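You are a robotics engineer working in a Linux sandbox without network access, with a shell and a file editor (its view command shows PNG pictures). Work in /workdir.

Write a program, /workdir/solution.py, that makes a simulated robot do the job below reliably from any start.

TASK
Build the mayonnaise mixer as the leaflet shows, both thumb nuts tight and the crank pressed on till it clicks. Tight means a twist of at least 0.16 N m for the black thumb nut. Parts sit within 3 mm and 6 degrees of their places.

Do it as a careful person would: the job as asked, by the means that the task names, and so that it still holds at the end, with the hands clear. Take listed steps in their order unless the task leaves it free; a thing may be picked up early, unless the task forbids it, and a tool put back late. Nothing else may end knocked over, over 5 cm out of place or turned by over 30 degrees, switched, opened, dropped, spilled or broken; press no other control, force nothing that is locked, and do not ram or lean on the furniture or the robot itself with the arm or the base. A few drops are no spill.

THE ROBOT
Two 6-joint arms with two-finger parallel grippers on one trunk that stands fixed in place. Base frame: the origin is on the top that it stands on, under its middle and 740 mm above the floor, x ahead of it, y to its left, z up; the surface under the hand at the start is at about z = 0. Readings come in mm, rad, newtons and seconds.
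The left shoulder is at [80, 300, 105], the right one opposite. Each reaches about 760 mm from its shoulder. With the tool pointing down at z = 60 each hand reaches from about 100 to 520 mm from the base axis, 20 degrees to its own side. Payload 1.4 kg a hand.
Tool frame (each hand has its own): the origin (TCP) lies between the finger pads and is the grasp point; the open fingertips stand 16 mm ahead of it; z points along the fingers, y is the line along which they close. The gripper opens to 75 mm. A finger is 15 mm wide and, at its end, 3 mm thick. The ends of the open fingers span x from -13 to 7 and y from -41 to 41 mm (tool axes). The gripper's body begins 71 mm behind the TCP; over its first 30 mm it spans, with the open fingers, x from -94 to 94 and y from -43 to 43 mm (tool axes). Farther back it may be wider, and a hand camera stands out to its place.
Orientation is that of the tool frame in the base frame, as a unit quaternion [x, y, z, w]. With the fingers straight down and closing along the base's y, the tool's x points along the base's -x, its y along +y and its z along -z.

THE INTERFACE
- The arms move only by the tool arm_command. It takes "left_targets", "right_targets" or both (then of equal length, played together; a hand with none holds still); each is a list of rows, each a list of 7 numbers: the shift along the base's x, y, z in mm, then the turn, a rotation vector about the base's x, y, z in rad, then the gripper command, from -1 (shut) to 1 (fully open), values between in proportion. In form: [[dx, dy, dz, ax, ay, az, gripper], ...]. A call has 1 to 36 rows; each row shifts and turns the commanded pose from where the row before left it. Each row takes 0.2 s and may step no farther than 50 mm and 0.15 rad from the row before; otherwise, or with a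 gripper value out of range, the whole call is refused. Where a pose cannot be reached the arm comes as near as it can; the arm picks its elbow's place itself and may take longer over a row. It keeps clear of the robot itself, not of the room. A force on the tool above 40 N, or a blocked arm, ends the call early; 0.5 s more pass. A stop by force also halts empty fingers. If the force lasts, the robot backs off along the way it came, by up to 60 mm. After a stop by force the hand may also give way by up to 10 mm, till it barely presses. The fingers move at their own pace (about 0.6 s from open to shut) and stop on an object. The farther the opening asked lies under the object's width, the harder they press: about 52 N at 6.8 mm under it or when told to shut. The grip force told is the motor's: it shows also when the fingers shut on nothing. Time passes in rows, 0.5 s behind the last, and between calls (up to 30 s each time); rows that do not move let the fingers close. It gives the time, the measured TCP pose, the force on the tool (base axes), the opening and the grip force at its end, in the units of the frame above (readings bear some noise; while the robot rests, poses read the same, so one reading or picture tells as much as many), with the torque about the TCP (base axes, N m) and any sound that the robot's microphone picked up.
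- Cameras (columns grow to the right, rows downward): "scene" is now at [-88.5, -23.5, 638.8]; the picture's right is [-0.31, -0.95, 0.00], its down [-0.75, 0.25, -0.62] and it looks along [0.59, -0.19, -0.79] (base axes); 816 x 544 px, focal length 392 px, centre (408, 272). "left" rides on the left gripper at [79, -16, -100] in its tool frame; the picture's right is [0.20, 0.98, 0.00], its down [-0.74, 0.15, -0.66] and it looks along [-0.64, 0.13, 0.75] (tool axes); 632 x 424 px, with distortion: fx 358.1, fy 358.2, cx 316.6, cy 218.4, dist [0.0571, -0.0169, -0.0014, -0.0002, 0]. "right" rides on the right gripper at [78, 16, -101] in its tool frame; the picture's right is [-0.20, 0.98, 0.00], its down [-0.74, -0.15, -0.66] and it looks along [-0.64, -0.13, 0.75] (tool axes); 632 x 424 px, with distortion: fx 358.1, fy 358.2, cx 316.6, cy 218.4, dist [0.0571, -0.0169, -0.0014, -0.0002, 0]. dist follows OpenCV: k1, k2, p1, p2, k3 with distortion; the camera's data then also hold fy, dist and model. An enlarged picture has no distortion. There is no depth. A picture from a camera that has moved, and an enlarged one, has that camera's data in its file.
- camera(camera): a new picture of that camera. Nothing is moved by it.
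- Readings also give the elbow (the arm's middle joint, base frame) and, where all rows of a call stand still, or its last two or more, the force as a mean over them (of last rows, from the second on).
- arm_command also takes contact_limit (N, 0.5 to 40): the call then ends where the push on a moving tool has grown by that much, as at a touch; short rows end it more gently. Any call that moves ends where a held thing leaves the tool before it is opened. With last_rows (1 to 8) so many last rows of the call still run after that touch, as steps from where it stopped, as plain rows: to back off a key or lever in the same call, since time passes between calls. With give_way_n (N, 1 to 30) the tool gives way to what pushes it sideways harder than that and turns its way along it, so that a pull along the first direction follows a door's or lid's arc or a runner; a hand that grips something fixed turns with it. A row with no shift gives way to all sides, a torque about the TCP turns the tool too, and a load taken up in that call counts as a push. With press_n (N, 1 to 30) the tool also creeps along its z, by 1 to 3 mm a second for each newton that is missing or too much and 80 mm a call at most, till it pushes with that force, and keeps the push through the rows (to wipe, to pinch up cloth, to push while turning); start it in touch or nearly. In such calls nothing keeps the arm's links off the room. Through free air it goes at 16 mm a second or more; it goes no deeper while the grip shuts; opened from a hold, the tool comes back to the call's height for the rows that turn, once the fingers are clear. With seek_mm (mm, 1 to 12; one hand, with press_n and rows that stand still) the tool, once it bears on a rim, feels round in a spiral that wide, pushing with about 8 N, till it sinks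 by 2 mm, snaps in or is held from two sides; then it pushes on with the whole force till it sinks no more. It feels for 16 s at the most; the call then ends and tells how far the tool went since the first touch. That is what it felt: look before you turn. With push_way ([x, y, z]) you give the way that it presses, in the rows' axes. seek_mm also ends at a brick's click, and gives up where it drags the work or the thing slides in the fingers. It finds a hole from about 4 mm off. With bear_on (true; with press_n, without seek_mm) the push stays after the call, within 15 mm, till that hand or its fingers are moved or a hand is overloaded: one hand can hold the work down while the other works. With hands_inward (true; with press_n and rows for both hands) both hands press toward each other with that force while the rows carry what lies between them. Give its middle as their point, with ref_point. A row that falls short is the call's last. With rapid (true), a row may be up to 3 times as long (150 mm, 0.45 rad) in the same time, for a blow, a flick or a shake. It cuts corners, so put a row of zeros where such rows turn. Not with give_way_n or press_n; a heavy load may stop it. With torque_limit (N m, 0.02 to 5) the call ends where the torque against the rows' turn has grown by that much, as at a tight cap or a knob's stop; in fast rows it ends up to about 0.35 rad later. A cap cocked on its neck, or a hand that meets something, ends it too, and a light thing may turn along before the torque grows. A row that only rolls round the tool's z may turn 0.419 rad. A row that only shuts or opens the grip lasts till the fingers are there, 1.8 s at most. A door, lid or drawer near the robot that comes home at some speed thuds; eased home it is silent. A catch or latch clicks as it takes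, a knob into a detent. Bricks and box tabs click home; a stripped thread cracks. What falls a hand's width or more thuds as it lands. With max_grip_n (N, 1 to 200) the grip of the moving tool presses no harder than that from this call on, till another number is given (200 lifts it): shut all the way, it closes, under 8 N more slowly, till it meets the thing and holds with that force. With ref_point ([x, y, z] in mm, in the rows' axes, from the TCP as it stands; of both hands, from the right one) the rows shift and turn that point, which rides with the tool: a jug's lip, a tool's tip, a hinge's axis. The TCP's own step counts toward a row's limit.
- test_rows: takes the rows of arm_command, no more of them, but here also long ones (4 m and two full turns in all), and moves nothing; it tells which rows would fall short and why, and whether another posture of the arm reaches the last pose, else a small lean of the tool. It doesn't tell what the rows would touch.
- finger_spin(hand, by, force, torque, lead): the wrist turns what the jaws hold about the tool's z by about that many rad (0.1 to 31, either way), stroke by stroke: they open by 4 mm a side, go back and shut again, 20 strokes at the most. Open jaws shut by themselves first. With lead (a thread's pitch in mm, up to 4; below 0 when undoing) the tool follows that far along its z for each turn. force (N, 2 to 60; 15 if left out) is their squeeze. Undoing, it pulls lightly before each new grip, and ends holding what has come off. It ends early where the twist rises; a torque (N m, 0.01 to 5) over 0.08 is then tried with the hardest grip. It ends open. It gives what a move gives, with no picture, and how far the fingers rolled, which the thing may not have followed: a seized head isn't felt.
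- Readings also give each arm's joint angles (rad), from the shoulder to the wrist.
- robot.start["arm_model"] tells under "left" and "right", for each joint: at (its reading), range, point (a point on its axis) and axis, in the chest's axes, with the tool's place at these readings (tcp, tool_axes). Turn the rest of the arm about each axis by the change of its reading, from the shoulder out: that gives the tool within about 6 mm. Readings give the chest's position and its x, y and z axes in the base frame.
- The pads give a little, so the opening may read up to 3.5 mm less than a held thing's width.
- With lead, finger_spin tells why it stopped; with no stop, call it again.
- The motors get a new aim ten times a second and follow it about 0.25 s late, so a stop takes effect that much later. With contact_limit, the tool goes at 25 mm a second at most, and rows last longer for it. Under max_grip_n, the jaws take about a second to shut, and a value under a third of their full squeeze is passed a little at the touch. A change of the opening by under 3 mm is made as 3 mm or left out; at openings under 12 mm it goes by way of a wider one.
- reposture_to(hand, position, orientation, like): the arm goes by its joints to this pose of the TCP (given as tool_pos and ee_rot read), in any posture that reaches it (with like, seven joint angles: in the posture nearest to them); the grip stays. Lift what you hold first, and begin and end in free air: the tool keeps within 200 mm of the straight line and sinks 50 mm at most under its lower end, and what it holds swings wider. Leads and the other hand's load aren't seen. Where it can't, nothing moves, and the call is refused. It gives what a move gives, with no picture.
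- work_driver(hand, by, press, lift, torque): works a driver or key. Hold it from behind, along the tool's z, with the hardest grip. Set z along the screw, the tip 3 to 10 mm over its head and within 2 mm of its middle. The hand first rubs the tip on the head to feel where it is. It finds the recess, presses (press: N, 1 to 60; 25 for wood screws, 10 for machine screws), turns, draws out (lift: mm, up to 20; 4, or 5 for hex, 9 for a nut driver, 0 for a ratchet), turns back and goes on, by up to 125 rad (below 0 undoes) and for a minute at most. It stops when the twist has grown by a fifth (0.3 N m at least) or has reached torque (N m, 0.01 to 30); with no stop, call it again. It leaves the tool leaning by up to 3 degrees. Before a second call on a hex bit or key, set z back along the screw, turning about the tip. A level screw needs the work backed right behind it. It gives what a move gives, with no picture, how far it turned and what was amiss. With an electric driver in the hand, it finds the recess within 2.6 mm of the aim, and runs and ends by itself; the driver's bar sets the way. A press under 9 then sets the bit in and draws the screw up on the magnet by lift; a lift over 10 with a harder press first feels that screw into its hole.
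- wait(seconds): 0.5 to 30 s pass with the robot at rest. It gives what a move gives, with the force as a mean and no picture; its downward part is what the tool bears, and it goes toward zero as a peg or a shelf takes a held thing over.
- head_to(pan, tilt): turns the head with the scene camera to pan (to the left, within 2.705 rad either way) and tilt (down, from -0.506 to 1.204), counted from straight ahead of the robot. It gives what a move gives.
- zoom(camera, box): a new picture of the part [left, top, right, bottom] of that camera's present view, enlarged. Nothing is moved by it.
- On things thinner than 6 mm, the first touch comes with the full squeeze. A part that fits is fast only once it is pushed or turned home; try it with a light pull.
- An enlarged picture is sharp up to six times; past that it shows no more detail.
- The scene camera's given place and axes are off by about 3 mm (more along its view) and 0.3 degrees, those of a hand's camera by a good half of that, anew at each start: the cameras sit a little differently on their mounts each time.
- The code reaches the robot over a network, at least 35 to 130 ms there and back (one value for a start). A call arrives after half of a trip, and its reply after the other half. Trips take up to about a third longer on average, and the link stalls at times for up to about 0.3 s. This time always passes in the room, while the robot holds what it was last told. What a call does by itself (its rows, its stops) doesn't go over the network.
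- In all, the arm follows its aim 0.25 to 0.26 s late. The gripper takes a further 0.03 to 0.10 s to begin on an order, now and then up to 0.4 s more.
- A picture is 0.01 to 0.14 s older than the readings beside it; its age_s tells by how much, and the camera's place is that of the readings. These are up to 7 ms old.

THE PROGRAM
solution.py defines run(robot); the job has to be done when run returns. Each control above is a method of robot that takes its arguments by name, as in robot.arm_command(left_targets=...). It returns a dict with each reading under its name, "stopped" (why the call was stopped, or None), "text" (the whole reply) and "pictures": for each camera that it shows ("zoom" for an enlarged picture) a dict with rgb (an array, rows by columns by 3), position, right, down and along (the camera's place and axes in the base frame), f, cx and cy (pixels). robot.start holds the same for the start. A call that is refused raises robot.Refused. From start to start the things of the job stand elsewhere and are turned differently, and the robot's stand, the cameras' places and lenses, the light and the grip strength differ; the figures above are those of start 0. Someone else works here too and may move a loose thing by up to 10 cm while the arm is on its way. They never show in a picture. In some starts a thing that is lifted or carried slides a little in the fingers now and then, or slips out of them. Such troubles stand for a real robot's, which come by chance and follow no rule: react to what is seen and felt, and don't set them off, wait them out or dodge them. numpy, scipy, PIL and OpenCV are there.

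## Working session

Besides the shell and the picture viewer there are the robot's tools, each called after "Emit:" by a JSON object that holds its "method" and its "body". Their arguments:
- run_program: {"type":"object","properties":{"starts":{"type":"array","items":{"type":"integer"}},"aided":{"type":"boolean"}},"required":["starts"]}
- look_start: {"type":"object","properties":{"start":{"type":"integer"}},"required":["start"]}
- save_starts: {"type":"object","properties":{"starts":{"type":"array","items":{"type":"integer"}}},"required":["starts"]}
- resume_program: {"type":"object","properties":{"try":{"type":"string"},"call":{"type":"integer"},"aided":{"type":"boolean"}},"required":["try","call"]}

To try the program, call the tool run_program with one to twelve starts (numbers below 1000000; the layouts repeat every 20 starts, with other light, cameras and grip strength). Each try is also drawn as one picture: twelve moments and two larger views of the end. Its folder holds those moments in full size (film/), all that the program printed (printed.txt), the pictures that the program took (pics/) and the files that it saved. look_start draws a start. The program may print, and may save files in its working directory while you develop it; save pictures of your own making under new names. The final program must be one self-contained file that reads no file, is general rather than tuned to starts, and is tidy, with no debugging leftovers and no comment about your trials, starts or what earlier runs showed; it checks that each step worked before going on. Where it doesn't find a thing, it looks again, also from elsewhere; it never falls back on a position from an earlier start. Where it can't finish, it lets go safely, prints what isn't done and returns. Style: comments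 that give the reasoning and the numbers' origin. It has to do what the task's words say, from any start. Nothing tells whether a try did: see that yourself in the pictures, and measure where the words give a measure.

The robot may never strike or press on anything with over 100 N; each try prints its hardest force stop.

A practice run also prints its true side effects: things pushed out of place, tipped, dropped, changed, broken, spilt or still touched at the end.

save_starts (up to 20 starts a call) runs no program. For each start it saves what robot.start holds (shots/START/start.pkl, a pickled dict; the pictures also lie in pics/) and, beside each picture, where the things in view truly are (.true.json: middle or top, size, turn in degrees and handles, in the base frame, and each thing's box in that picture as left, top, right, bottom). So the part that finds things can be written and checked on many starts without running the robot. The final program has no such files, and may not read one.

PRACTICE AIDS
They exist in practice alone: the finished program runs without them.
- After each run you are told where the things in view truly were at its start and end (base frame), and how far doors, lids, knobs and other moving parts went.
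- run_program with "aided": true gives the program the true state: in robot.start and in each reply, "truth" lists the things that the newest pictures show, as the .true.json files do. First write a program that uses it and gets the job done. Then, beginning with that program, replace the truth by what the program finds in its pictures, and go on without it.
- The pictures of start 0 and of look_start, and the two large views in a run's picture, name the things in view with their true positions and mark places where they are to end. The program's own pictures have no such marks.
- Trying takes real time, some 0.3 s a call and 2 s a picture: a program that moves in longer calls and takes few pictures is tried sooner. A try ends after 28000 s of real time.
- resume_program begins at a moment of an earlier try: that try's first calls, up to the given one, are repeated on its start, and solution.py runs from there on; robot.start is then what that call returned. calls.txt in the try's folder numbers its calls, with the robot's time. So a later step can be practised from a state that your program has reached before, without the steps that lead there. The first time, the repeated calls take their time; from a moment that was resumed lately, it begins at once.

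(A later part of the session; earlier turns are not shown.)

Emit:
{"method": "run_program", "body": {"starts": [0,1,2,3,5,7,9,12], "aided": true}}

```text
start 0: the program ran to its end; ended at 9 s after 15 calls; force stops 0; side effects: none; picture: runs/008_start0/film.png
truly, at the start (base frame, mm): mixer jar middle [424.0, -22.0, 65.0], turned 27.0 degrees; mixer bridge middle [499.0, -245.0, 26.0], turned -90.0 degrees; wire beater middle [290.0, 40.0, 76.0], turned -90.0 degrees; small gear middle [285.0, -541.0, 19.0], turned -51.0 degrees; wire beater middle [368.0, 41.0, 29.0], turned -43.0 degrees; small gear middle [180.0, -378.0, 7.0], turned -60.0 degrees; large gear middle [396.0, -432.0, 41.0], turned 38.0 degrees; gear strap middle [425.0, -245.0, 23.0], turned -90.0 degrees; oil funnel middle [384.0, -549.0, 49.0], turned 66.0 degrees; drip pin middle [500.0, -480.0, 50.0], turned -90.0 degrees; black thumb nut middle [277.0, -605.0, 13.0], turned 117.0 degrees; black thumb nut middle [447.0, -517.0, 20.0], turned -174.0 degrees; mixer crank middle [517.0, -407.0, 23.0], turned 12.0 degrees; red napkin middle [481.0, 226.0, 18.0], its own corners [[499.0, 219.0, 8.0], [533.0, 145.0, 10.0], [459.0, 111.0, 1.0], [379.0, 328.0, 1.0]], 33% lying open; blue peg tin middle [270.0, 290.0, 15.0], turned -90.0 degrees; clothes peg middle [260.0, 195.0, 6.0], turned -90.0 degrees
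truly, at the end (base frame, mm): mixer jar middle [424.0, -22.0, 65.0], turned 27.0 degrees; mixer bridge middle [499.0, -245.0, 26.0], turned -90.0 degrees; wire beater middle [290.0, 40.0, 76.0], turned -90.0 degrees; small gear middle [285.0, -541.0, 19.0], turned -51.0 degrees; wire beater middle [368.0, 41.0, 29.0], turned -43.0 degrees; small gear middle [180.0, -378.0, 7.0], turned -60.0 degrees; large gear middle [396.0, -432.0, 41.0], turned 38.0 degrees; gear strap middle [425.0, -245.0, 23.0], turned -90.0 degrees; oil funnel middle [384.0, -549.0, 49.0], turned 66.0 degrees; drip pin middle [500.0, -480.0, 50.0], turned -90.0 degrees; black thumb nut middle [447.0, -517.0, 20.0], turned -174.0 degrees; mixer crank middle [517.0, -407.0, 23.0], turned 12.0 degrees; red napkin middle [481.0, 226.0, 18.0], its own corners [[499.0, 219.0, 8.0], [533.0, 145.0, 10.0], [459.0, 111.0, 1.0], [379.0, 328.0, 1.0]], 33% lying open; blue peg tin middle [270.0, 290.0, 15.0], turned -90.0 degrees; clothes peg middle [260.0, 195.0, 6.0], turned -90.0 degrees; yellow t-shirt middle [341.0, -732.0, 32.0], its own corners (two of the hem, then the upper outer ends) [[345.0, -811.0, 1.0], [337.0, -739.0, 1.0], [439.0, -683.0, 1.0], [264.0, -787.0, 1.0]], the middle of its top edge [363.0, -648.0, 5.0], 21% lying open
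[ 0.003 -0.001 -0.003 -0.003  0.009  0.005]
[ 0.002  0.003 -0.006 -0.001  0.    -0.005] [ 0.003  0.002 -0.008 -0.003  0.005 -0.003]
4.17618571792186 [3 4]

start 1: the program ran to its end; ended at 9 s after 15 calls; force stops 0; side effects: none; picture: runs/008_start1/film.png
truly, at the start (base frame, mm): mixer jar middle [530.0, 31.0, 65.0], turned 97.0 degrees; mixer bridge middle [499.0, -245.0, 26.0], turned -90.0 degrees; wire beater middle [369.0, 5.0, 76.0], turned 94.0 degrees; small gear middle [270.0, -415.0, 19.0], turned -90.0 degrees; wire beater middle [412.0, -95.0, 76.0], turned 10.0 degrees; small gear middle [208.0, -450.0, 13.0], turned 110.0 degrees; large gear middle [350.0, -440.0, 41.0], turned -90.0 degrees; gear strap middle [425.0, -245.0, 23.0], turned -90.0 degrees; oil funnel middle [446.0, -522.0, 49.0], turned 116.0 degrees; drip pin middle [500.0, -480.0, 50.0], turned -90.0 degrees; black thumb nut middle [264.0, -528.0, 20.0], turned -54.0 degrees; black thumb nut middle [330.0, -520.0, 20.0], turned -103.0 degrees; mixer crank middle [435.0, -423.0, 23.0], turned 157.0 degrees; red napkin middle [481.0, 226.0, 18.0], its own corners [[499.0, 219.0, 8.0], [533.0, 145.0, 10.0], [459.0, 111.0, 1.0], [379.0, 328.0, 1.0]], 33% lying open; blue peg tin middle [270.0, 290.0, 15.0], turned -90.0 degrees; clothes peg middle [260.0, 195.0, 6.0], turned -90.0 degrees
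truly, at the end (base frame, mm): mixer jar middle [530.0, 31.0, 65.0], turned 97.0 degrees; mixer bridge middle [499.0, -245.0, 26.0], turned -90.0 degrees; wire beater middle [369.0, 5.0, 76.0], turned 94.0 degrees; small gear middle [270.0, -415.0, 19.0], turned -90.0 degrees; wire beater middle [412.0, -95.0, 76.0], turned 10.0 degrees; small gear middle [208.0, -450.0, 13.0], turned 110.0 degrees; large gear middle [350.0, -440.0, 41.0], turned -90.0 degrees; gear strap middle [425.0, -245.0, 23.0], turned -90.0 degrees; oil funnel middle [446.0, -522.0, 49.0], turned 116.0 degrees; drip pin middle [500.0, -480.0, 50.0], turned -90.0 degrees; black thumb nut middle [330.0, -520.0, 20.0], turned -103.0 degrees; mixer crank middle [435.0, -423.0, 23.0], turned 157.0 degrees; red napkin middle [481.0, 226.0, 18.0], its own corners [[499.0, 219.0, 8.0], [533.0, 145.0, 10.0], [459.0, 111.0, 1.0], [379.0, 328.0, 1.0]], 33% lying open; blue peg tin middle [270.0, 290.0, 15.0], turned -90.0 degrees; clothes peg middle [260.0, 195.0, 6.0], turned -90.0 degrees; yellow t-shirt middle [341.0, -732.0, 32.0], its own corners (two of the hem, then the upper outer ends) [[345.0, -811.0, 1.0], [337.0, -739.0, 1.0], [439.0, -683.0, 1.0], [264.0, -787.0, 1.0]], the middle of its top edge [363.0, -648.0, 5.0], 21% lying open
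[ 0.003 -0.003 -0.003  0.001  0.012  0.01 ]
[ 0.002  0.003 -0.006  0.001  0.001 -0.005] [ 0.003  0.001 -0.008  0.001  0.007  0.   ]
4.518265077025583 [3 4]

start 2: the program ran to its end; ended at 8 s after 15 calls; force stops 0; side effects: none; picture: runs/008_start2/film.png
truly, at the start (base frame, mm): mixer jar middle [469.0, 35.0, 65.0], turned -115.0 degrees; mixer bridge middle [499.0, -245.0, 26.0], turned -90.0 degrees; wire beater middle [340.0, 35.0, 76.0], turned -121.0 degrees; small gear middle [325.0, -603.0, 15.0], turned 173.0 degrees; wire beater middle [290.0, -40.0, 76.0], turned -90.0 degrees; small gear middle [198.0, -398.0, 7.0], turned 87.0 degrees; large gear middle [356.0, -462.0, 41.0], turned 8.0 degrees; gear strap middle [425.0, -245.0, 23.0], turned -90.0 degrees; oil funnel middle [446.0, -539.0, 49.0], turned 19.0 degrees; drip pin middle [500.0, -480.0, 50.0], turned -90.0 degrees; black thumb nut middle [277.0, -500.0, 20.0], turned -96.0 degrees; black thumb nut middle [423.0, -398.0, 20.0], turned 106.0 degrees; mixer crank middle [488.0, -416.0, 23.0], turned 53.0 degrees; red napkin middle [481.0, 226.0, 18.0], its own corners [[499.0, 219.0, 8.0], [533.0, 145.0, 10.0], [459.0, 111.0, 1.0], [379.0, 328.0, 1.0]], 33% lying open; blue peg tin middle [270.0, 290.0, 15.0], turned -90.0 degrees; clothes peg middle [260.0, 195.0, 6.0], turned -90.0 degrees
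truly, at the end (base frame, mm): mixer jar middle [469.0, 35.0, 65.0], turned -115.0 degrees; mixer bridge middle [499.0, -245.0, 26.0], turned -90.0 degrees; wire beater middle [340.0, 35.0, 76.0], turned -121.0 degrees; wire beater middle [290.0, -40.0, 76.0], turned -90.0 degrees; small gear middle [198.0, -398.0, 7.0], turned 87.0 degrees; large gear middle [356.0, -462.0, 41.0], turned 8.0 degrees; gear strap middle [425.0, -245.0, 23.0], turned -90.0 degrees; oil funnel middle [446.0, -539.0, 49.0], turned 19.0 degrees; drip pin middle [500.0, -480.0, 50.0], turned -90.0 degrees; black thumb nut middle [277.0, -500.0, 20.0], turned -96.0 degrees; black thumb nut middle [423.0, -398.0, 20.0], turned 106.0 degrees; mixer crank middle [488.0, -416.0, 23.0], turned 53.0 degrees; red napkin middle [481.0, 226.0, 18.0], its own corners [[499.0, 219.0, 8.0], [533.0, 145.0, 10.0], [459.0, 111.0, 1.0], [379.0, 328.0, 1.0]], 33% lying open; blue peg tin middle [270.0, 290.0, 15.0], turned -90.0 degrees; clothes peg middle [260.0, 195.0, 6.0], turned -90.0 degrees; pizza box lid flap middle [285.0, 575.0, 2.0], turned to 0.0 degrees (shut 90.0, open 0.0)
truly, parts that move: pizza box lid flap turns from 90 (shut) to 0 (open) degrees: 0 at the start, 0 to 0 on the way, 0 at the end
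[ 0.003 -0.001 -0.007  0.003  0.004  0.009]
[-0.002  0.002 -0.01   0.002 -0.002 -0.002] [-0.001  0.001 -0.014  0.003 -0.     0.002]
4.756855486307282 [3 4]

start 3: the program ran to its end; ended at 9 s after 15 calls; force stops 0; side effects: none; picture: runs/008_start3/film.png
truly, at the start (base frame, mm): mixer jar middle [424.0, 21.0, 65.0], turned -70.0 degrees; mixer bridge middle [499.0, -245.0, 26.0], turned -90.0 degrees; wire beater middle [290.0, 40.0, 76.0], turned -90.0 degrees; small gear middle [193.0, -406.0, 7.0], turned -84.0 degrees; wire beater middle [485.0, -96.0, 76.0], turned 31.0 degrees; small gear middle [271.0, -445.0, 19.0], turned 40.0 degrees; large gear middle [497.0, -410.0, 41.0], turned 131.0 degrees; gear strap middle [425.0, -245.0, 23.0], turned -90.0 degrees; oil funnel middle [435.0, -518.0, 49.0], turned 32.0 degrees; drip pin middle [500.0, -480.0, 50.0], turned -90.0 degrees; black thumb nut middle [207.0, -458.0, 8.0], turned -129.0 degrees; black thumb nut middle [410.0, -451.0, 20.0], turned 111.0 degrees; mixer crank middle [339.0, -489.0, 23.0], turned -76.0 degrees; red napkin middle [481.0, 226.0, 18.0], its own corners [[499.0, 219.0, 8.0], [533.0, 145.0, 10.0], [459.0, 111.0, 1.0], [379.0, 328.0, 1.0]], 33% lying open; blue peg tin middle [270.0, 290.0, 15.0], turned -90.0 degrees; clothes peg middle [260.0, 195.0, 6.0], turned -90.0 degrees
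truly, at the end (base frame, mm): mixer jar middle [424.0, 21.0, 65.0], turned -70.0 degrees; mixer bridge middle [499.0, -245.0, 26.0], turned -90.0 degrees; wire beater middle [290.0, 40.0, 76.0], turned -90.0 degrees; small gear middle [193.0, -406.0, 7.0], turned -84.0 degrees; wire beater middle [485.0, -96.0, 76.0], turned 31.0 degrees; small gear middle [271.0, -445.0, 19.0], turned 40.0 degrees; large gear middle [497.0, -410.0, 41.0], turned 131.0 degrees; gear strap middle [425.0, -245.0, 23.0], turned -90.0 degrees; oil funnel middle [435.0, -518.0, 49.0], turned 32.0 degrees; drip pin middle [500.0, -480.0, 50.0], turned -90.0 degrees; black thumb nut middle [207.0, -458.0, 8.0], turned -129.0 degrees; black thumb nut middle [410.0, -451.0, 20.0], turned 111.0 degrees; mixer crank middle [339.0, -489.0, 23.0], turned -76.0 degrees; red napkin middle [481.0, 226.0, 18.0], its own corners [[499.0, 219.0, 8.0], [533.0, 145.0, 10.0], [459.0, 111.0, 1.0], [379.0, 328.0, 1.0]], 33% lying open; blue peg tin middle [270.0, 290.0, 15.0], turned -90.0 degrees; clothes peg middle [260.0, 195.0, 6.0], turned -90.0 degrees
[-0.006 -0.005 -0.005 -0.001  0.011  0.007]
[-0.003 -0.002 -0.005  0.004  0.002 -0.005] [-0.006 -0.005 -0.008  0.003  0.007 -0.002]
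4.648806011400093 [3 4]

start 5: the program ran to its end; ended at 9 s after 15 calls; force stops 0; side effects: none; picture: runs/008_start5/film.png
truly, at the start (base frame, mm): mixer jar middle [403.0, -22.0, 65.0], turned 23.0 degrees; mixer bridge middle [499.0, -245.0, 26.0], turned -90.0 degrees; wire beater middle [290.0, 40.0, 76.0], turned -90.0 degrees; small gear middle [218.0, -424.0, 16.0], turned 63.0 degrees; wire beater middle [290.0, -40.0, 76.0], turned -90.0 degrees; small gear middle [270.0, -485.0, 19.0], turned -90.0 degrees; large gear middle [341.0, -420.0, 41.0], turned -100.0 degrees; gear strap middle [425.0, -245.0, 23.0], turned -90.0 degrees; oil funnel middle [412.0, -564.0, 49.0], turned -18.0 degrees; drip pin middle [500.0, -480.0, 50.0], turned -90.0 degrees; black thumb nut middle [287.0, -562.0, 20.0], turned -69.0 degrees; black thumb nut middle [335.0, -555.0, 20.0], turned -90.0 degrees; mixer crank middle [444.0, -446.0, 23.0], turned -99.0 degrees; red napkin middle [481.0, 226.0, 18.0], its own corners [[499.0, 219.0, 8.0], [533.0, 145.0, 10.0], [459.0, 111.0, 1.0], [379.0, 328.0, 1.0]], 33% lying open; blue peg tin middle [270.0, 290.0, 15.0], turned -90.0 degrees; clothes peg middle [260.0, 195.0, 6.0], turned -90.0 degrees
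truly, at the end (base frame, mm): mixer jar middle [403.0, -22.0, 65.0], turned 23.0 degrees; mixer bridge middle [499.0, -245.0, 26.0], turned -90.0 degrees; wire beater middle [290.0, 40.0, 76.0], turned -90.0 degrees; small gear middle [218.0, -424.0, 16.0], turned 63.0 degrees; wire beater middle [290.0, -40.0, 76.0], turned -90.0 degrees; small gear middle [270.0, -485.0, 19.0], turned -90.0 degrees; large gear middle [341.0, -420.0, 41.0], turned -100.0 degrees; gear strap middle [425.0, -245.0, 23.0], turned -90.0 degrees; oil funnel middle [412.0, -564.0, 49.0], turned -18.0 degrees; drip pin middle [500.0, -480.0, 50.0], turned -90.0 degrees; black thumb nut middle [335.0, -555.0, 20.0], turned -90.0 degrees; mixer crank middle [444.0, -446.0, 23.0], turned -99.0 degrees; red napkin middle [481.0, 226.0, 18.0], its own corners [[499.0, 219.0, 8.0], [533.0, 145.0, 10.0], [459.0, 111.0, 1.0], [379.0, 328.0, 1.0]], 33% lying open; blue peg tin middle [270.0, 290.0, 15.0], turned -90.0 degrees; clothes peg middle [260.0, 195.0, 6.0], turned -90.0 degrees; yellow t-shirt middle [341.0, -732.0, 32.0], its own corners (two of the hem, then the upper outer ends) [[345.0, -811.0, 1.0], [337.0, -739.0, 1.0], [439.0, -683.0, 1.0], [264.0, -787.0, 1.0]], the middle of its top edge [363.0, -648.0, 5.0], 21% lying open
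[ 0.003 -0.001 -0.007 -0.003  0.007  0.012]
[ 0.002 -0.    -0.011  0.001  0.006 -0.004] [ 0.003 -0.001 -0.015 -0.001  0.009  0.002]
4.986809445020727 [3 4]

start 7: the program ran to its end; ended at 9 s after 15 calls; force stops 0; side effects: none; picture: runs/008_start7/film.png
truly, at the start (base frame, mm): mixer jar middle [455.0, 0.0, 65.0], turned -90.0 degrees; mixer bridge middle [499.0, -245.0, 26.0], turned -90.0 degrees; wire beater middle [351.0, -17.0, 76.0], turned -58.0 degrees; small gear middle [193.0, -459.0, 7.0], turned -34.0 degrees; wire beater middle [351.0, -86.0, 76.0], turned 97.0 degrees; small gear middle [294.0, -558.0, 19.0], turned -122.0 degrees; large gear middle [349.0, -461.0, 41.0], turned -139.0 degrees; gear strap middle [425.0, -245.0, 23.0], turned -90.0 degrees; oil funnel middle [515.0, -540.0, 49.0], turned -179.0 degrees; drip pin middle [500.0, -480.0, 50.0], turned -90.0 degrees; black thumb nut middle [271.0, -434.0, 20.0], turned -70.0 degrees; black thumb nut middle [512.0, -432.0, 20.0], turned 129.0 degrees; mixer crank middle [445.0, -493.0, 23.0], turned 42.0 degrees; red napkin middle [481.0, 226.0, 18.0], its own corners [[499.0, 219.0, 8.0], [533.0, 145.0, 10.0], [459.0, 111.0, 1.0], [379.0, 328.0, 1.0]], 33% lying open; blue peg tin middle [270.0, 290.0, 15.0], turned -90.0 degrees; clothes peg middle [260.0, 195.0, 6.0], turned -90.0 degrees
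truly, at the end (base frame, mm): mixer jar middle [455.0, 0.0, 65.0], turned -90.0 degrees; mixer bridge middle [499.0, -245.0, 26.0], turned -90.0 degrees; wire beater middle [351.0, -17.0, 76.0], turned -58.0 degrees; small gear middle [193.0, -459.0, 7.0], turned -34.0 degrees; wire beater middle [351.0, -86.0, 76.0], turned 97.0 degrees; small gear middle [294.0, -558.0, 19.0], turned -122.0 degrees; large gear middle [349.0, -461.0, 41.0], turned -139.0 degrees; gear strap middle [425.0, -245.0, 23.0], turned -90.0 degrees; oil funnel middle [515.0, -540.0, 49.0], turned -179.0 degrees; drip pin middle [500.0, -480.0, 50.0], turned -90.0 degrees; black thumb nut middle [271.0, -434.0, 20.0], turned -70.0 degrees; black thumb nut middle [512.0, -432.0, 20.0], turned 129.0 degrees; mixer crank middle [445.0, -493.0, 23.0], turned 42.0 degrees; red napkin middle [481.0, 226.0, 18.0], its own corners [[499.0, 219.0, 8.0], [533.0, 145.0, 10.0], [459.0, 111.0, 1.0], [379.0, 328.0, 1.0]], 33% lying open; blue peg tin middle [270.0, 290.0, 15.0], turned -90.0 degrees; clothes peg middle [260.0, 195.0, 6.0], turned -90.0 degrees
[ 0.003 -0.003 -0.007  0.001  0.004  0.01 ]
[ 0.002  0.001 -0.003 -0.001  0.005 -0.005] [ 0.003 -0.001 -0.007 -0.001  0.007  0.   ]
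4.555168557933323 [3 4]

start 9: the program ran to its end; ended at 9 s after 15 calls; force stops 0; side effects: none; picture: runs/008_start9/film.png
truly, at the start (base frame, mm): mixer jar middle [426.0, 17.0, 65.0], turned -178.0 degrees; mixer bridge middle [449.0, -245.0, 26.0], turned -90.0 degrees; wire beater middle [352.0, -98.0, 76.0], turned 11.0 degrees; wire beater middle [276.0, -13.0, 76.0], turned 168.0 degrees; small gear middle [202.0, -473.0, 19.0], turned 102.0 degrees; large gear middle [300.0, -440.0, 41.0], turned -90.0 degrees; gear strap middle [375.0, -245.0, 23.0], turned -90.0 degrees; oil funnel middle [454.0, -394.0, 49.0], turned 174.0 degrees; drip pin middle [450.0, -480.0, 50.0], turned -90.0 degrees; black thumb nut middle [236.0, -555.0, 20.0], turned -126.0 degrees; black thumb nut middle [379.0, -551.0, 20.0], turned 162.0 degrees; mixer crank middle [382.0, -476.0, 23.0], turned 37.0 degrees; red napkin middle [431.0, 226.0, 18.0], its own corners [[449.0, 219.0, 8.0], [483.0, 145.0, 10.0], [409.0, 111.0, 1.0], [329.0, 328.0, 1.0]], 33% lying open; yellow t-shirt middle [291.0, -732.0, 32.0], its own corners (two of the hem, then the upper outer ends) [[295.0, -811.0, 1.0], [287.0, -739.0, 1.0], [389.0, -683.0, 1.0], [214.0, -787.0, 1.0]], the middle of its top edge [313.0, -648.0, 5.0], 21% lying open; blue peg tin middle [220.0, 290.0, 15.0], turned -90.0 degrees; clothes peg middle [210.0, 195.0, 6.0], turned -90.0 degrees
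truly, at the end (base frame, mm): mixer jar middle [426.0, 17.0, 65.0], turned -178.0 degrees; mixer bridge middle [449.0, -245.0, 26.0], turned -90.0 degrees; wire beater middle [352.0, -98.0, 76.0], turned 11.0 degrees; wire beater middle [276.0, -13.0, 76.0], turned 168.0 degrees; small gear middle [202.0, -473.0, 19.0], turned 102.0 degrees; large gear middle [300.0, -440.0, 41.0], turned -90.0 degrees; gear strap middle [375.0, -245.0, 23.0], turned -90.0 degrees; oil funnel middle [454.0, -394.0, 49.0], turned 174.0 degrees; drip pin middle [450.0, -480.0, 50.0], turned -90.0 degrees; black thumb nut middle [379.0, -551.0, 20.0], turned 162.0 degrees; mixer crank middle [382.0, -476.0, 23.0], turned 37.0 degrees; red napkin middle [431.0, 226.0, 18.0], its own corners [[449.0, 219.0, 8.0], [483.0, 145.0, 10.0], [409.0, 111.0, 1.0], [329.0, 328.0, 1.0]], 33% lying open; blue peg tin middle [220.0, 290.0, 15.0], turned -90.0 degrees; clothes peg middle [210.0, 195.0, 6.0], turned -90.0 degrees; pizza box lid flap middle [235.0, 575.0, 2.0], turned to 0.0 degrees (shut 90.0, open 0.0); yellow t-shirt middle [291.0, -732.0, 32.0], its own corners (two of the hem, then the upper outer ends) [[295.0, -811.0, 1.0], [287.0, -739.0, 1.0], [389.0, -683.0, 1.0], [214.0, -787.0, 1.0]], the middle of its top edge [313.0, -648.0, 5.0], 21% lying open
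truly, parts that move: pizza box lid flap turns from 90 (shut) to 0 (open) degrees: 0 at the start, 0 to 0 on the way, 0 at the end
[ 0.003 -0.006 -0.003 -0.003  0.012  0.014]
[-0.    -0.002 -0.006  0.001  0.003 -0.004] [ 0.001 -0.005 -0.008 -0.001  0.009  0.003]
5.357431199836012 [3 4]

start 12: the program ran to its end; ended at 9 s after 15 calls; force stops 0; side effects: none; picture: runs/008_start12/film.png
truly, at the start (base frame, mm): mixer jar middle [488.0, 15.0, 65.0], turned -89.0 degrees; mixer bridge middle [499.0, -231.0, 26.0], turned -93.0 degrees; wire beater middle [360.0, -76.0, 76.0], turned 98.0 degrees; small gear middle [270.0, -415.0, 19.0], turned -90.0 degrees; wire beater middle [293.0, -5.0, 76.0], turned 71.0 degrees; small gear middle [281.0, -517.0, 19.0], turned -155.0 degrees; large gear middle [366.0, -485.0, 41.0], turned -162.0 degrees; gear strap middle [425.0, -245.0, 23.0], turned -90.0 degrees; oil funnel middle [500.0, -555.0, 49.0], turned -90.0 degrees; drip pin middle [500.0, -480.0, 50.0], turned -90.0 degrees; black thumb nut middle [216.0, -404.0, 13.0], turned 99.0 degrees; black thumb nut middle [362.0, -405.0, 20.0], turned -79.0 degrees; mixer crank middle [424.0, -391.0, 23.0], turned -161.0 degrees; red napkin middle [481.0, 226.0, 18.0], its own corners [[499.0, 219.0, 8.0], [533.0, 145.0, 10.0], [459.0, 111.0, 1.0], [379.0, 328.0, 1.0]], 33% lying open; blue peg tin middle [270.0, 290.0, 15.0], turned -90.0 degrees; clothes peg middle [260.0, 195.0, 6.0], turned -90.0 degrees
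truly, at the end (base frame, mm): mixer jar middle [488.0, 15.0, 65.0], turned -89.0 degrees; mixer bridge middle [499.0, -231.0, 26.0], turned -93.0 degrees; wire beater middle [360.0, -76.0, 76.0], turned 98.0 degrees; small gear middle [270.0, -415.0, 19.0], turned -90.0 degrees; wire beater middle [293.0, -5.0, 76.0], turned 71.0 degrees; small gear middle [281.0, -517.0, 19.0], turned -155.0 degrees; large gear middle [366.0, -485.0, 41.0], turned -162.0 degrees; gear strap middle [425.0, -245.0, 23.0], turned -90.0 degrees; oil funnel middle [500.0, -555.0, 49.0], turned -90.0 degrees; drip pin middle [500.0, -480.0, 50.0], turned -90.0 degrees; black thumb nut middle [216.0, -404.0, 13.0], turned 99.0 degrees; black thumb nut middle [362.0, -405.0, 20.0], turned -79.0 degrees; mixer crank middle [424.0, -391.0, 23.0], turned -161.0 degrees; red napkin middle [481.0, 226.0, 18.0], its own corners [[499.0, 219.0, 8.0], [533.0, 145.0, 10.0], [459.0, 111.0, 1.0], [379.0, 328.0, 1.0]], 33% lying open; blue peg tin middle [270.0, 290.0, 15.0], turned -90.0 degrees; clothes peg middle [260.0, 195.0, 6.0], turned -90.0 degrees
[-0.004 -0.008 -0.005  0.004  0.011  0.007]
[-0.002 -0.001 -0.009  0.004  0.003 -0.005] [-0.004 -0.005 -0.012  0.006  0.009 -0.002]
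4.758181241162794 [3 4]
```

```bash
cd /workdir; ls; ls dev runs; wc -l dev/*.py; cat dev/p1_geom.py
```

```text
dev
pics
runs
shots
solution.py
start0
dev:
__pycache__
dbg.py
devlog.py
ex.py
kin0.py
models_dev.py
p1_geom.py
p2_vision.py
p3_kin.py
p4_parts.py
p5_arm.py
sheet.py

runs:
002_start0
003_start0
004_start0
005_start0
006_start4
007_start4
008_start0
008_start1
008_start12
008_start2
008_start3
008_start5
008_start7
008_start9
   19 dev/dbg.py
   17 dev/devlog.py
   55 dev/ex.py
   28 dev/kin0.py
  103 dev/models_dev.py
  242 dev/p1_geom.py
  229 dev/p2_vision.py
  109 dev/p3_kin.py
  156 dev/p4_parts.py
  141 dev/p5_arm.py
   11 dev/sheet.py
 1110 total
import itertools

import cv2
import numpy as np
from scipy.ndimage import maximum_filter
from scipy.spatial.distance import cdist
from scipy.spatial.transform import Rotation


# ------------------------------------------------------------------ poses
# A pose is a 4 x 4 matrix; lengths are mm, angles rad.

X, Y, Z = np.eye(3)
deg = np.radians
norm = np.linalg.norm


def pose(p=(0, 0, 0), R=None):
    T = np.eye(4)
    T[:3, 3] = p
    if R is not None:
        T[:3, :3] = R
    return T


def rot(v):
    return Rotation.from_rotvec(v).as_matrix()


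def rotvec(R):
    return Rotation.from_matrix(R[..., :3, :3]).as_rotvec()


def turn(v):
    return pose(R=rot(v))


def inv(T):
    return pose(-T[:3, :3].T @ T[:3, 3], T[:3, :3].T)


def true_up(T):
    """T with its axes made square again, so that rounding errors don't pile up."""
    U, _, Vt = np.linalg.svd(T[:3, :3])
    return pose(T[:3, 3], U @ Vt)


def apply(T, points):
    return np.asarray(points, float) @ T[:3, :3].T + T[:3, 3]


def unit(v):
    return v / (norm(v, axis=-1, keepdims=True) + 1e-12)


def angle(a, b):
    return np.arccos(np.clip(unit(a) @ unit(b), -1, 1))


def swing(a, b):
    """The shortest turn that takes direction a to b, as a rotation vector."""
    axis = np.cross(a, b)
    if norm(axis) < 1e-9:
        axis = np.cross(a, X if abs(a[0]) < 0.9 else Y)
    return unit(axis) * angle(a, b)


def moved(T, step):
    """T shifted by step[:3] and turned about its own origin by step[3:] (outer axes)."""
    return pose(T[:3, 3] + step[:3], rot(step[3:]) @ T[:3, :3])


def step_to(A, B):
    """The step for which moved(A, step) is B."""
    return np.r_[B[:3, 3] - A[:3, 3], rotvec(B[:3, :3] @ A[:3, :3].T)]


# ------------------------------------------------------------------ shapes

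class Shape:
    """A thing's form in its own frame, built of turned pieces, blocks and balls.

    The one description gives the edges to look for in pictures, tells what hides what,
    and gives distances for keeping clear."""

    def __init__(self, pitch=1.5, slack=0.1):
        self.pitch = pitch                      # mm between the points on an edge
        self.slack = slack                      # mm by which the real thing may differ
        self.lines = np.zeros((0, 6))           # point and direction of sharp edges
        self.cones = np.zeros((0, 8))           # x, y, z0, z1, r0, r1, has an outline, bore
        self.blocks = []                        # each: its planes (normal, offset)
        self.balls = np.zeros((0, 4))           # centre and radius
        self.skin = np.zeros((0, 3))            # points on the surface, its corners among them

    def line(self, a, b):
        a, b = np.array(a, float), np.array(b, float)
        n = int(norm(b - a) / self.pitch + 0.613) or 1
        points = a + np.outer((np.arange(n) + 0.5) / n, b - a)
        self.lines = np.r_[self.lines, np.c_[points, np.tile(unit(b - a), (n, 1))]]
        return self

    def path(self, *points):
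            self.line(a, b)
        return self

    def circle(self, r, z, at=(0, 0)):
        a = np.linspace(0, 2 * np.pi, int(2 * np.pi * r / self.pitch + 8.613), endpoint=False)
        c, s = np.cos(a), np.sin(a)
        self.lines = np.r_[self.lines, np.c_[at[0] + r * c, at[1] + r * s, z + 0 * a, -s, c, 0 * a]]
        return self

    def turned(self, profile, at=(0, 0), rims=None, outline=True, bore=0):
        """A solid of revolution through (radius, height) pairs from the bottom up.
        rims: which of these pairs show as sharp circles (all, if left out).
        With a bore it is a thin or clear wall, which hides nothing."""
        around = np.arange(16) * np.pi / 8
        for (r0, z0), (r1, z1) in zip(profile, profile[1:]):
            if z1 > z0:
                self.cones = np.r_[self.cones, [[*at, z0, z1, r0, r1, outline, bore]]]
                for r, z in np.linspace((r0, z0), (r1, z1), int((z1 - z0) / 25) + 2):
                    a = around[::1 if r > 15 else 2 if r > 5 else 4]
                    self.skin = np.r_[self.skin, np.c_[at[0] + r * np.cos(a), at[1] + r * np.sin(a), z + 0 * a]]
        for i, (r, z) in enumerate(profile):
            if rims is None or i in rims:
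                self.circle(r, z, at)
        return self

    def box(self, xs, ys, zs, edges=True):
        corners = np.array(list(itertools.product(xs, ys, zs)), float)
        for i, j in itertools.combinations(range(8), 2):
            if i ^ j in (1, 2, 4):
                self.skin = np.r_[self.skin, np.linspace(*corners[[i, j]], int(norm(corners[i] - corners[j]) / 15) + 2)]
                if edges:
                    self.line(corners[i], corners[j])
        self.blocks.append(np.c_[np.r_[-np.eye(3), np.eye(3)], np.r_[corners[0], -corners[7]]])
        return self

    def slab(self, x, y, height):
        """A plate with rounded edges, whose outline lies about 1 mm inside its corners."""
        self.path(*[(i * (x - 1), j * (y - 1), height - 1) for i, j in ((1, 1), (1, -1), (-1, -1), (-1, 1), (1, 1))])
        return self.box((1 - x, x - 1), (1 - y, y - 1), (0, height - 1), False).box(
            (3 - x, x - 3), (3 - y, y - 3), (0, height), False)

    def beads(self, balls):
        self.balls = np.r_[self.balls, balls]
        self.skin = np.r_[self.skin, *[balls[:, :3] + balls[:, 3:] * way for way in (-1, 1)]]
        return self

    def edges(self, eye):
        """Sharp edges, and the outlines that the turned pieces have when seen from eye."""
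        out = [self.lines]
        for x, y, z0, z1, r0, r1, outline, _ in self.cones:
            k = (r1 - r0) / (z1 - z0)
            cos = (r0 + k * (eye[2] - z0)) / (np.hypot(eye[0] - x, eye[1] - y) + 1e-9)
            n = int((z1 - z0) / self.pitch + 0.213)
            if outline and n and abs(cos) < 1:
                h = (np.arange(n) + 0.5) / n * (z1 - z0)
                for a in np.arctan2(eye[1] - y, eye[0] - x) + np.arccos(cos) * np.array([1, -1]):
                    along = np.array([k * np.cos(a), k * np.sin(a), 1])
                    foot = [x + r0 * np.cos(a), y + r0 * np.sin(a), z0]
                    out.append(np.c_[foot + np.outer(h, along), np.tile(unit(along), (n, 1))])
        return np.concatenate(out)

    def ball(self):
        middle = (self.skin.min(0) + self.skin.max(0)) / 2
        return middle, norm(self.skin - middle, axis=1).max()

    def hides(self, points, eye, grow=-0.25):
        """Which points are hidden from eye. Shrunk a little, a solid leaves its own edges in view."""
        hidden = np.zeros(len(points), bool)
        middle, radius = self.ball()
        rays = eye - points
        t = np.clip(((middle - points) * rays).sum(1) / (rays * rays).sum(1), 0, 1)
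        near = norm(points + t[:, None] * rays - middle, axis=1) < radius + grow + 1
        p, d = points[near], rays[near]
        hit = np.zeros(len(p), bool)
        x, y, z0, z1, r0, r1 = self.cones[self.cones[:, 7] == 0, :6].T
        if len(x) and len(p):
            px, py, pz = p[:, :1] - x, p[:, 1:2] - y, p[:, 2:]
            dx, dy, dz = d[:, :1], d[:, 1:2], d[:, 2:] + 1e-9
            ta, tb = (z0 - grow / 2 - pz) / dz, (z1 + grow / 2 - pz) / dz
            t0, t1 = np.maximum(np.minimum(ta, tb), 0), np.minimum(np.maximum(ta, tb), 1)
            k = (r1 - r0) / (z1 - z0)
            r, dr = r0 + grow + k * (pz - z0), k * dz
            a, b, c = dx * dx + dy * dy - dr * dr, px * dx + py * dy - r * dr, px * px + py * py - r * r
            inside = [(a * t + 2 * b) * t + c < 0 for t in (t0, t1, np.clip(-b / (a + 1e-12), t0, t1))]
            hit |= ((t1 > t0) & np.any(inside, 0)).any(1)
        for planes in self.blocks if len(p) else []:
            gap, rate = p @ planes[:, :3].T + planes[:, 3] - grow, d @ planes[:, :3].T + 1e-12
            t = -gap / rate
            hit |= np.where(rate < 0, t, 0).max(1).clip(0) < np.where(rate > 0, t, 1).min(1).clip(None, 1)
        # A camera isn't hidden by its own housing.
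        balls = self.balls[norm(self.balls[:, :3] - eye, axis=1) > self.balls[:, 3] + 20]
        if len(balls) and len(p):
            to, way = balls[:, :3] - eye, -unit(d)
            t = (way @ to.T).clip(0, norm(d, axis=1)[:, None])
            hit |= ((to * to).sum(1) - 2 * t * (way @ to.T) + t * t < (balls[:, 3] + grow) ** 2).any(1)
        hidden[near] = hit
        return hidden

    def distance(self, points):
        """How far each point is from the solid; below naught inside it."""
        best = np.full(len(points), 1e9)
        x, y, z0, z1, r0, r1, _, bore = self.cones.T
        if len(x):
            z, r = points[:, 2:], np.hypot(points[:, :1] - x, points[:, 1:2] - y)
            k = (r1 - r0) / (z1 - z0)
            side = (r - r0 - k * (np.clip(z, z0, z1) - z0)) / np.hypot(1, k)
            side = np.where(bore > 0, np.maximum(side, bore - r), side)
            end = np.maximum(z0 - z, z - z1)
            best = np.where((side > 0) & (end > 0), np.hypot(side, end), np.maximum(side, end)).min(1)
        for planes in self.blocks:
            gaps = points @ planes[:, :3].T + planes[:, 3]
            best = np.minimum(best, norm(gaps.clip(0), axis=1) + gaps.max(1).clip(None, 0))
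        if len(self.balls):
            best = np.minimum(best, (cdist(points, self.balls[:, :3]) - self.balls[:, 3]).min(1))
        return best


class Body:
    """A frame, with or without a shape, that stands in the room or rides on a parent."""

    def __init__(self, name, shape=None, T=None, parent=None, grow=-0.25):
        self.name, self.shape, self.parent, self.grow = name, shape, parent, grow
        self.local = np.eye(4) if T is None else T

    @property
    def T(self):
        return self.local if self.parent is None else self.parent.T @ self.local

    @T.setter
    def T(self, T):
        self.local = true_up(T if self.parent is None else inv(self.parent.T) @ T)

    def attach(self, parent):
        T = self.T
        self.parent = parent
        self.T = T

    def rides_on(self, other):
        return self is other or (self.parent is not None and self.parent.rides_on(other))
```

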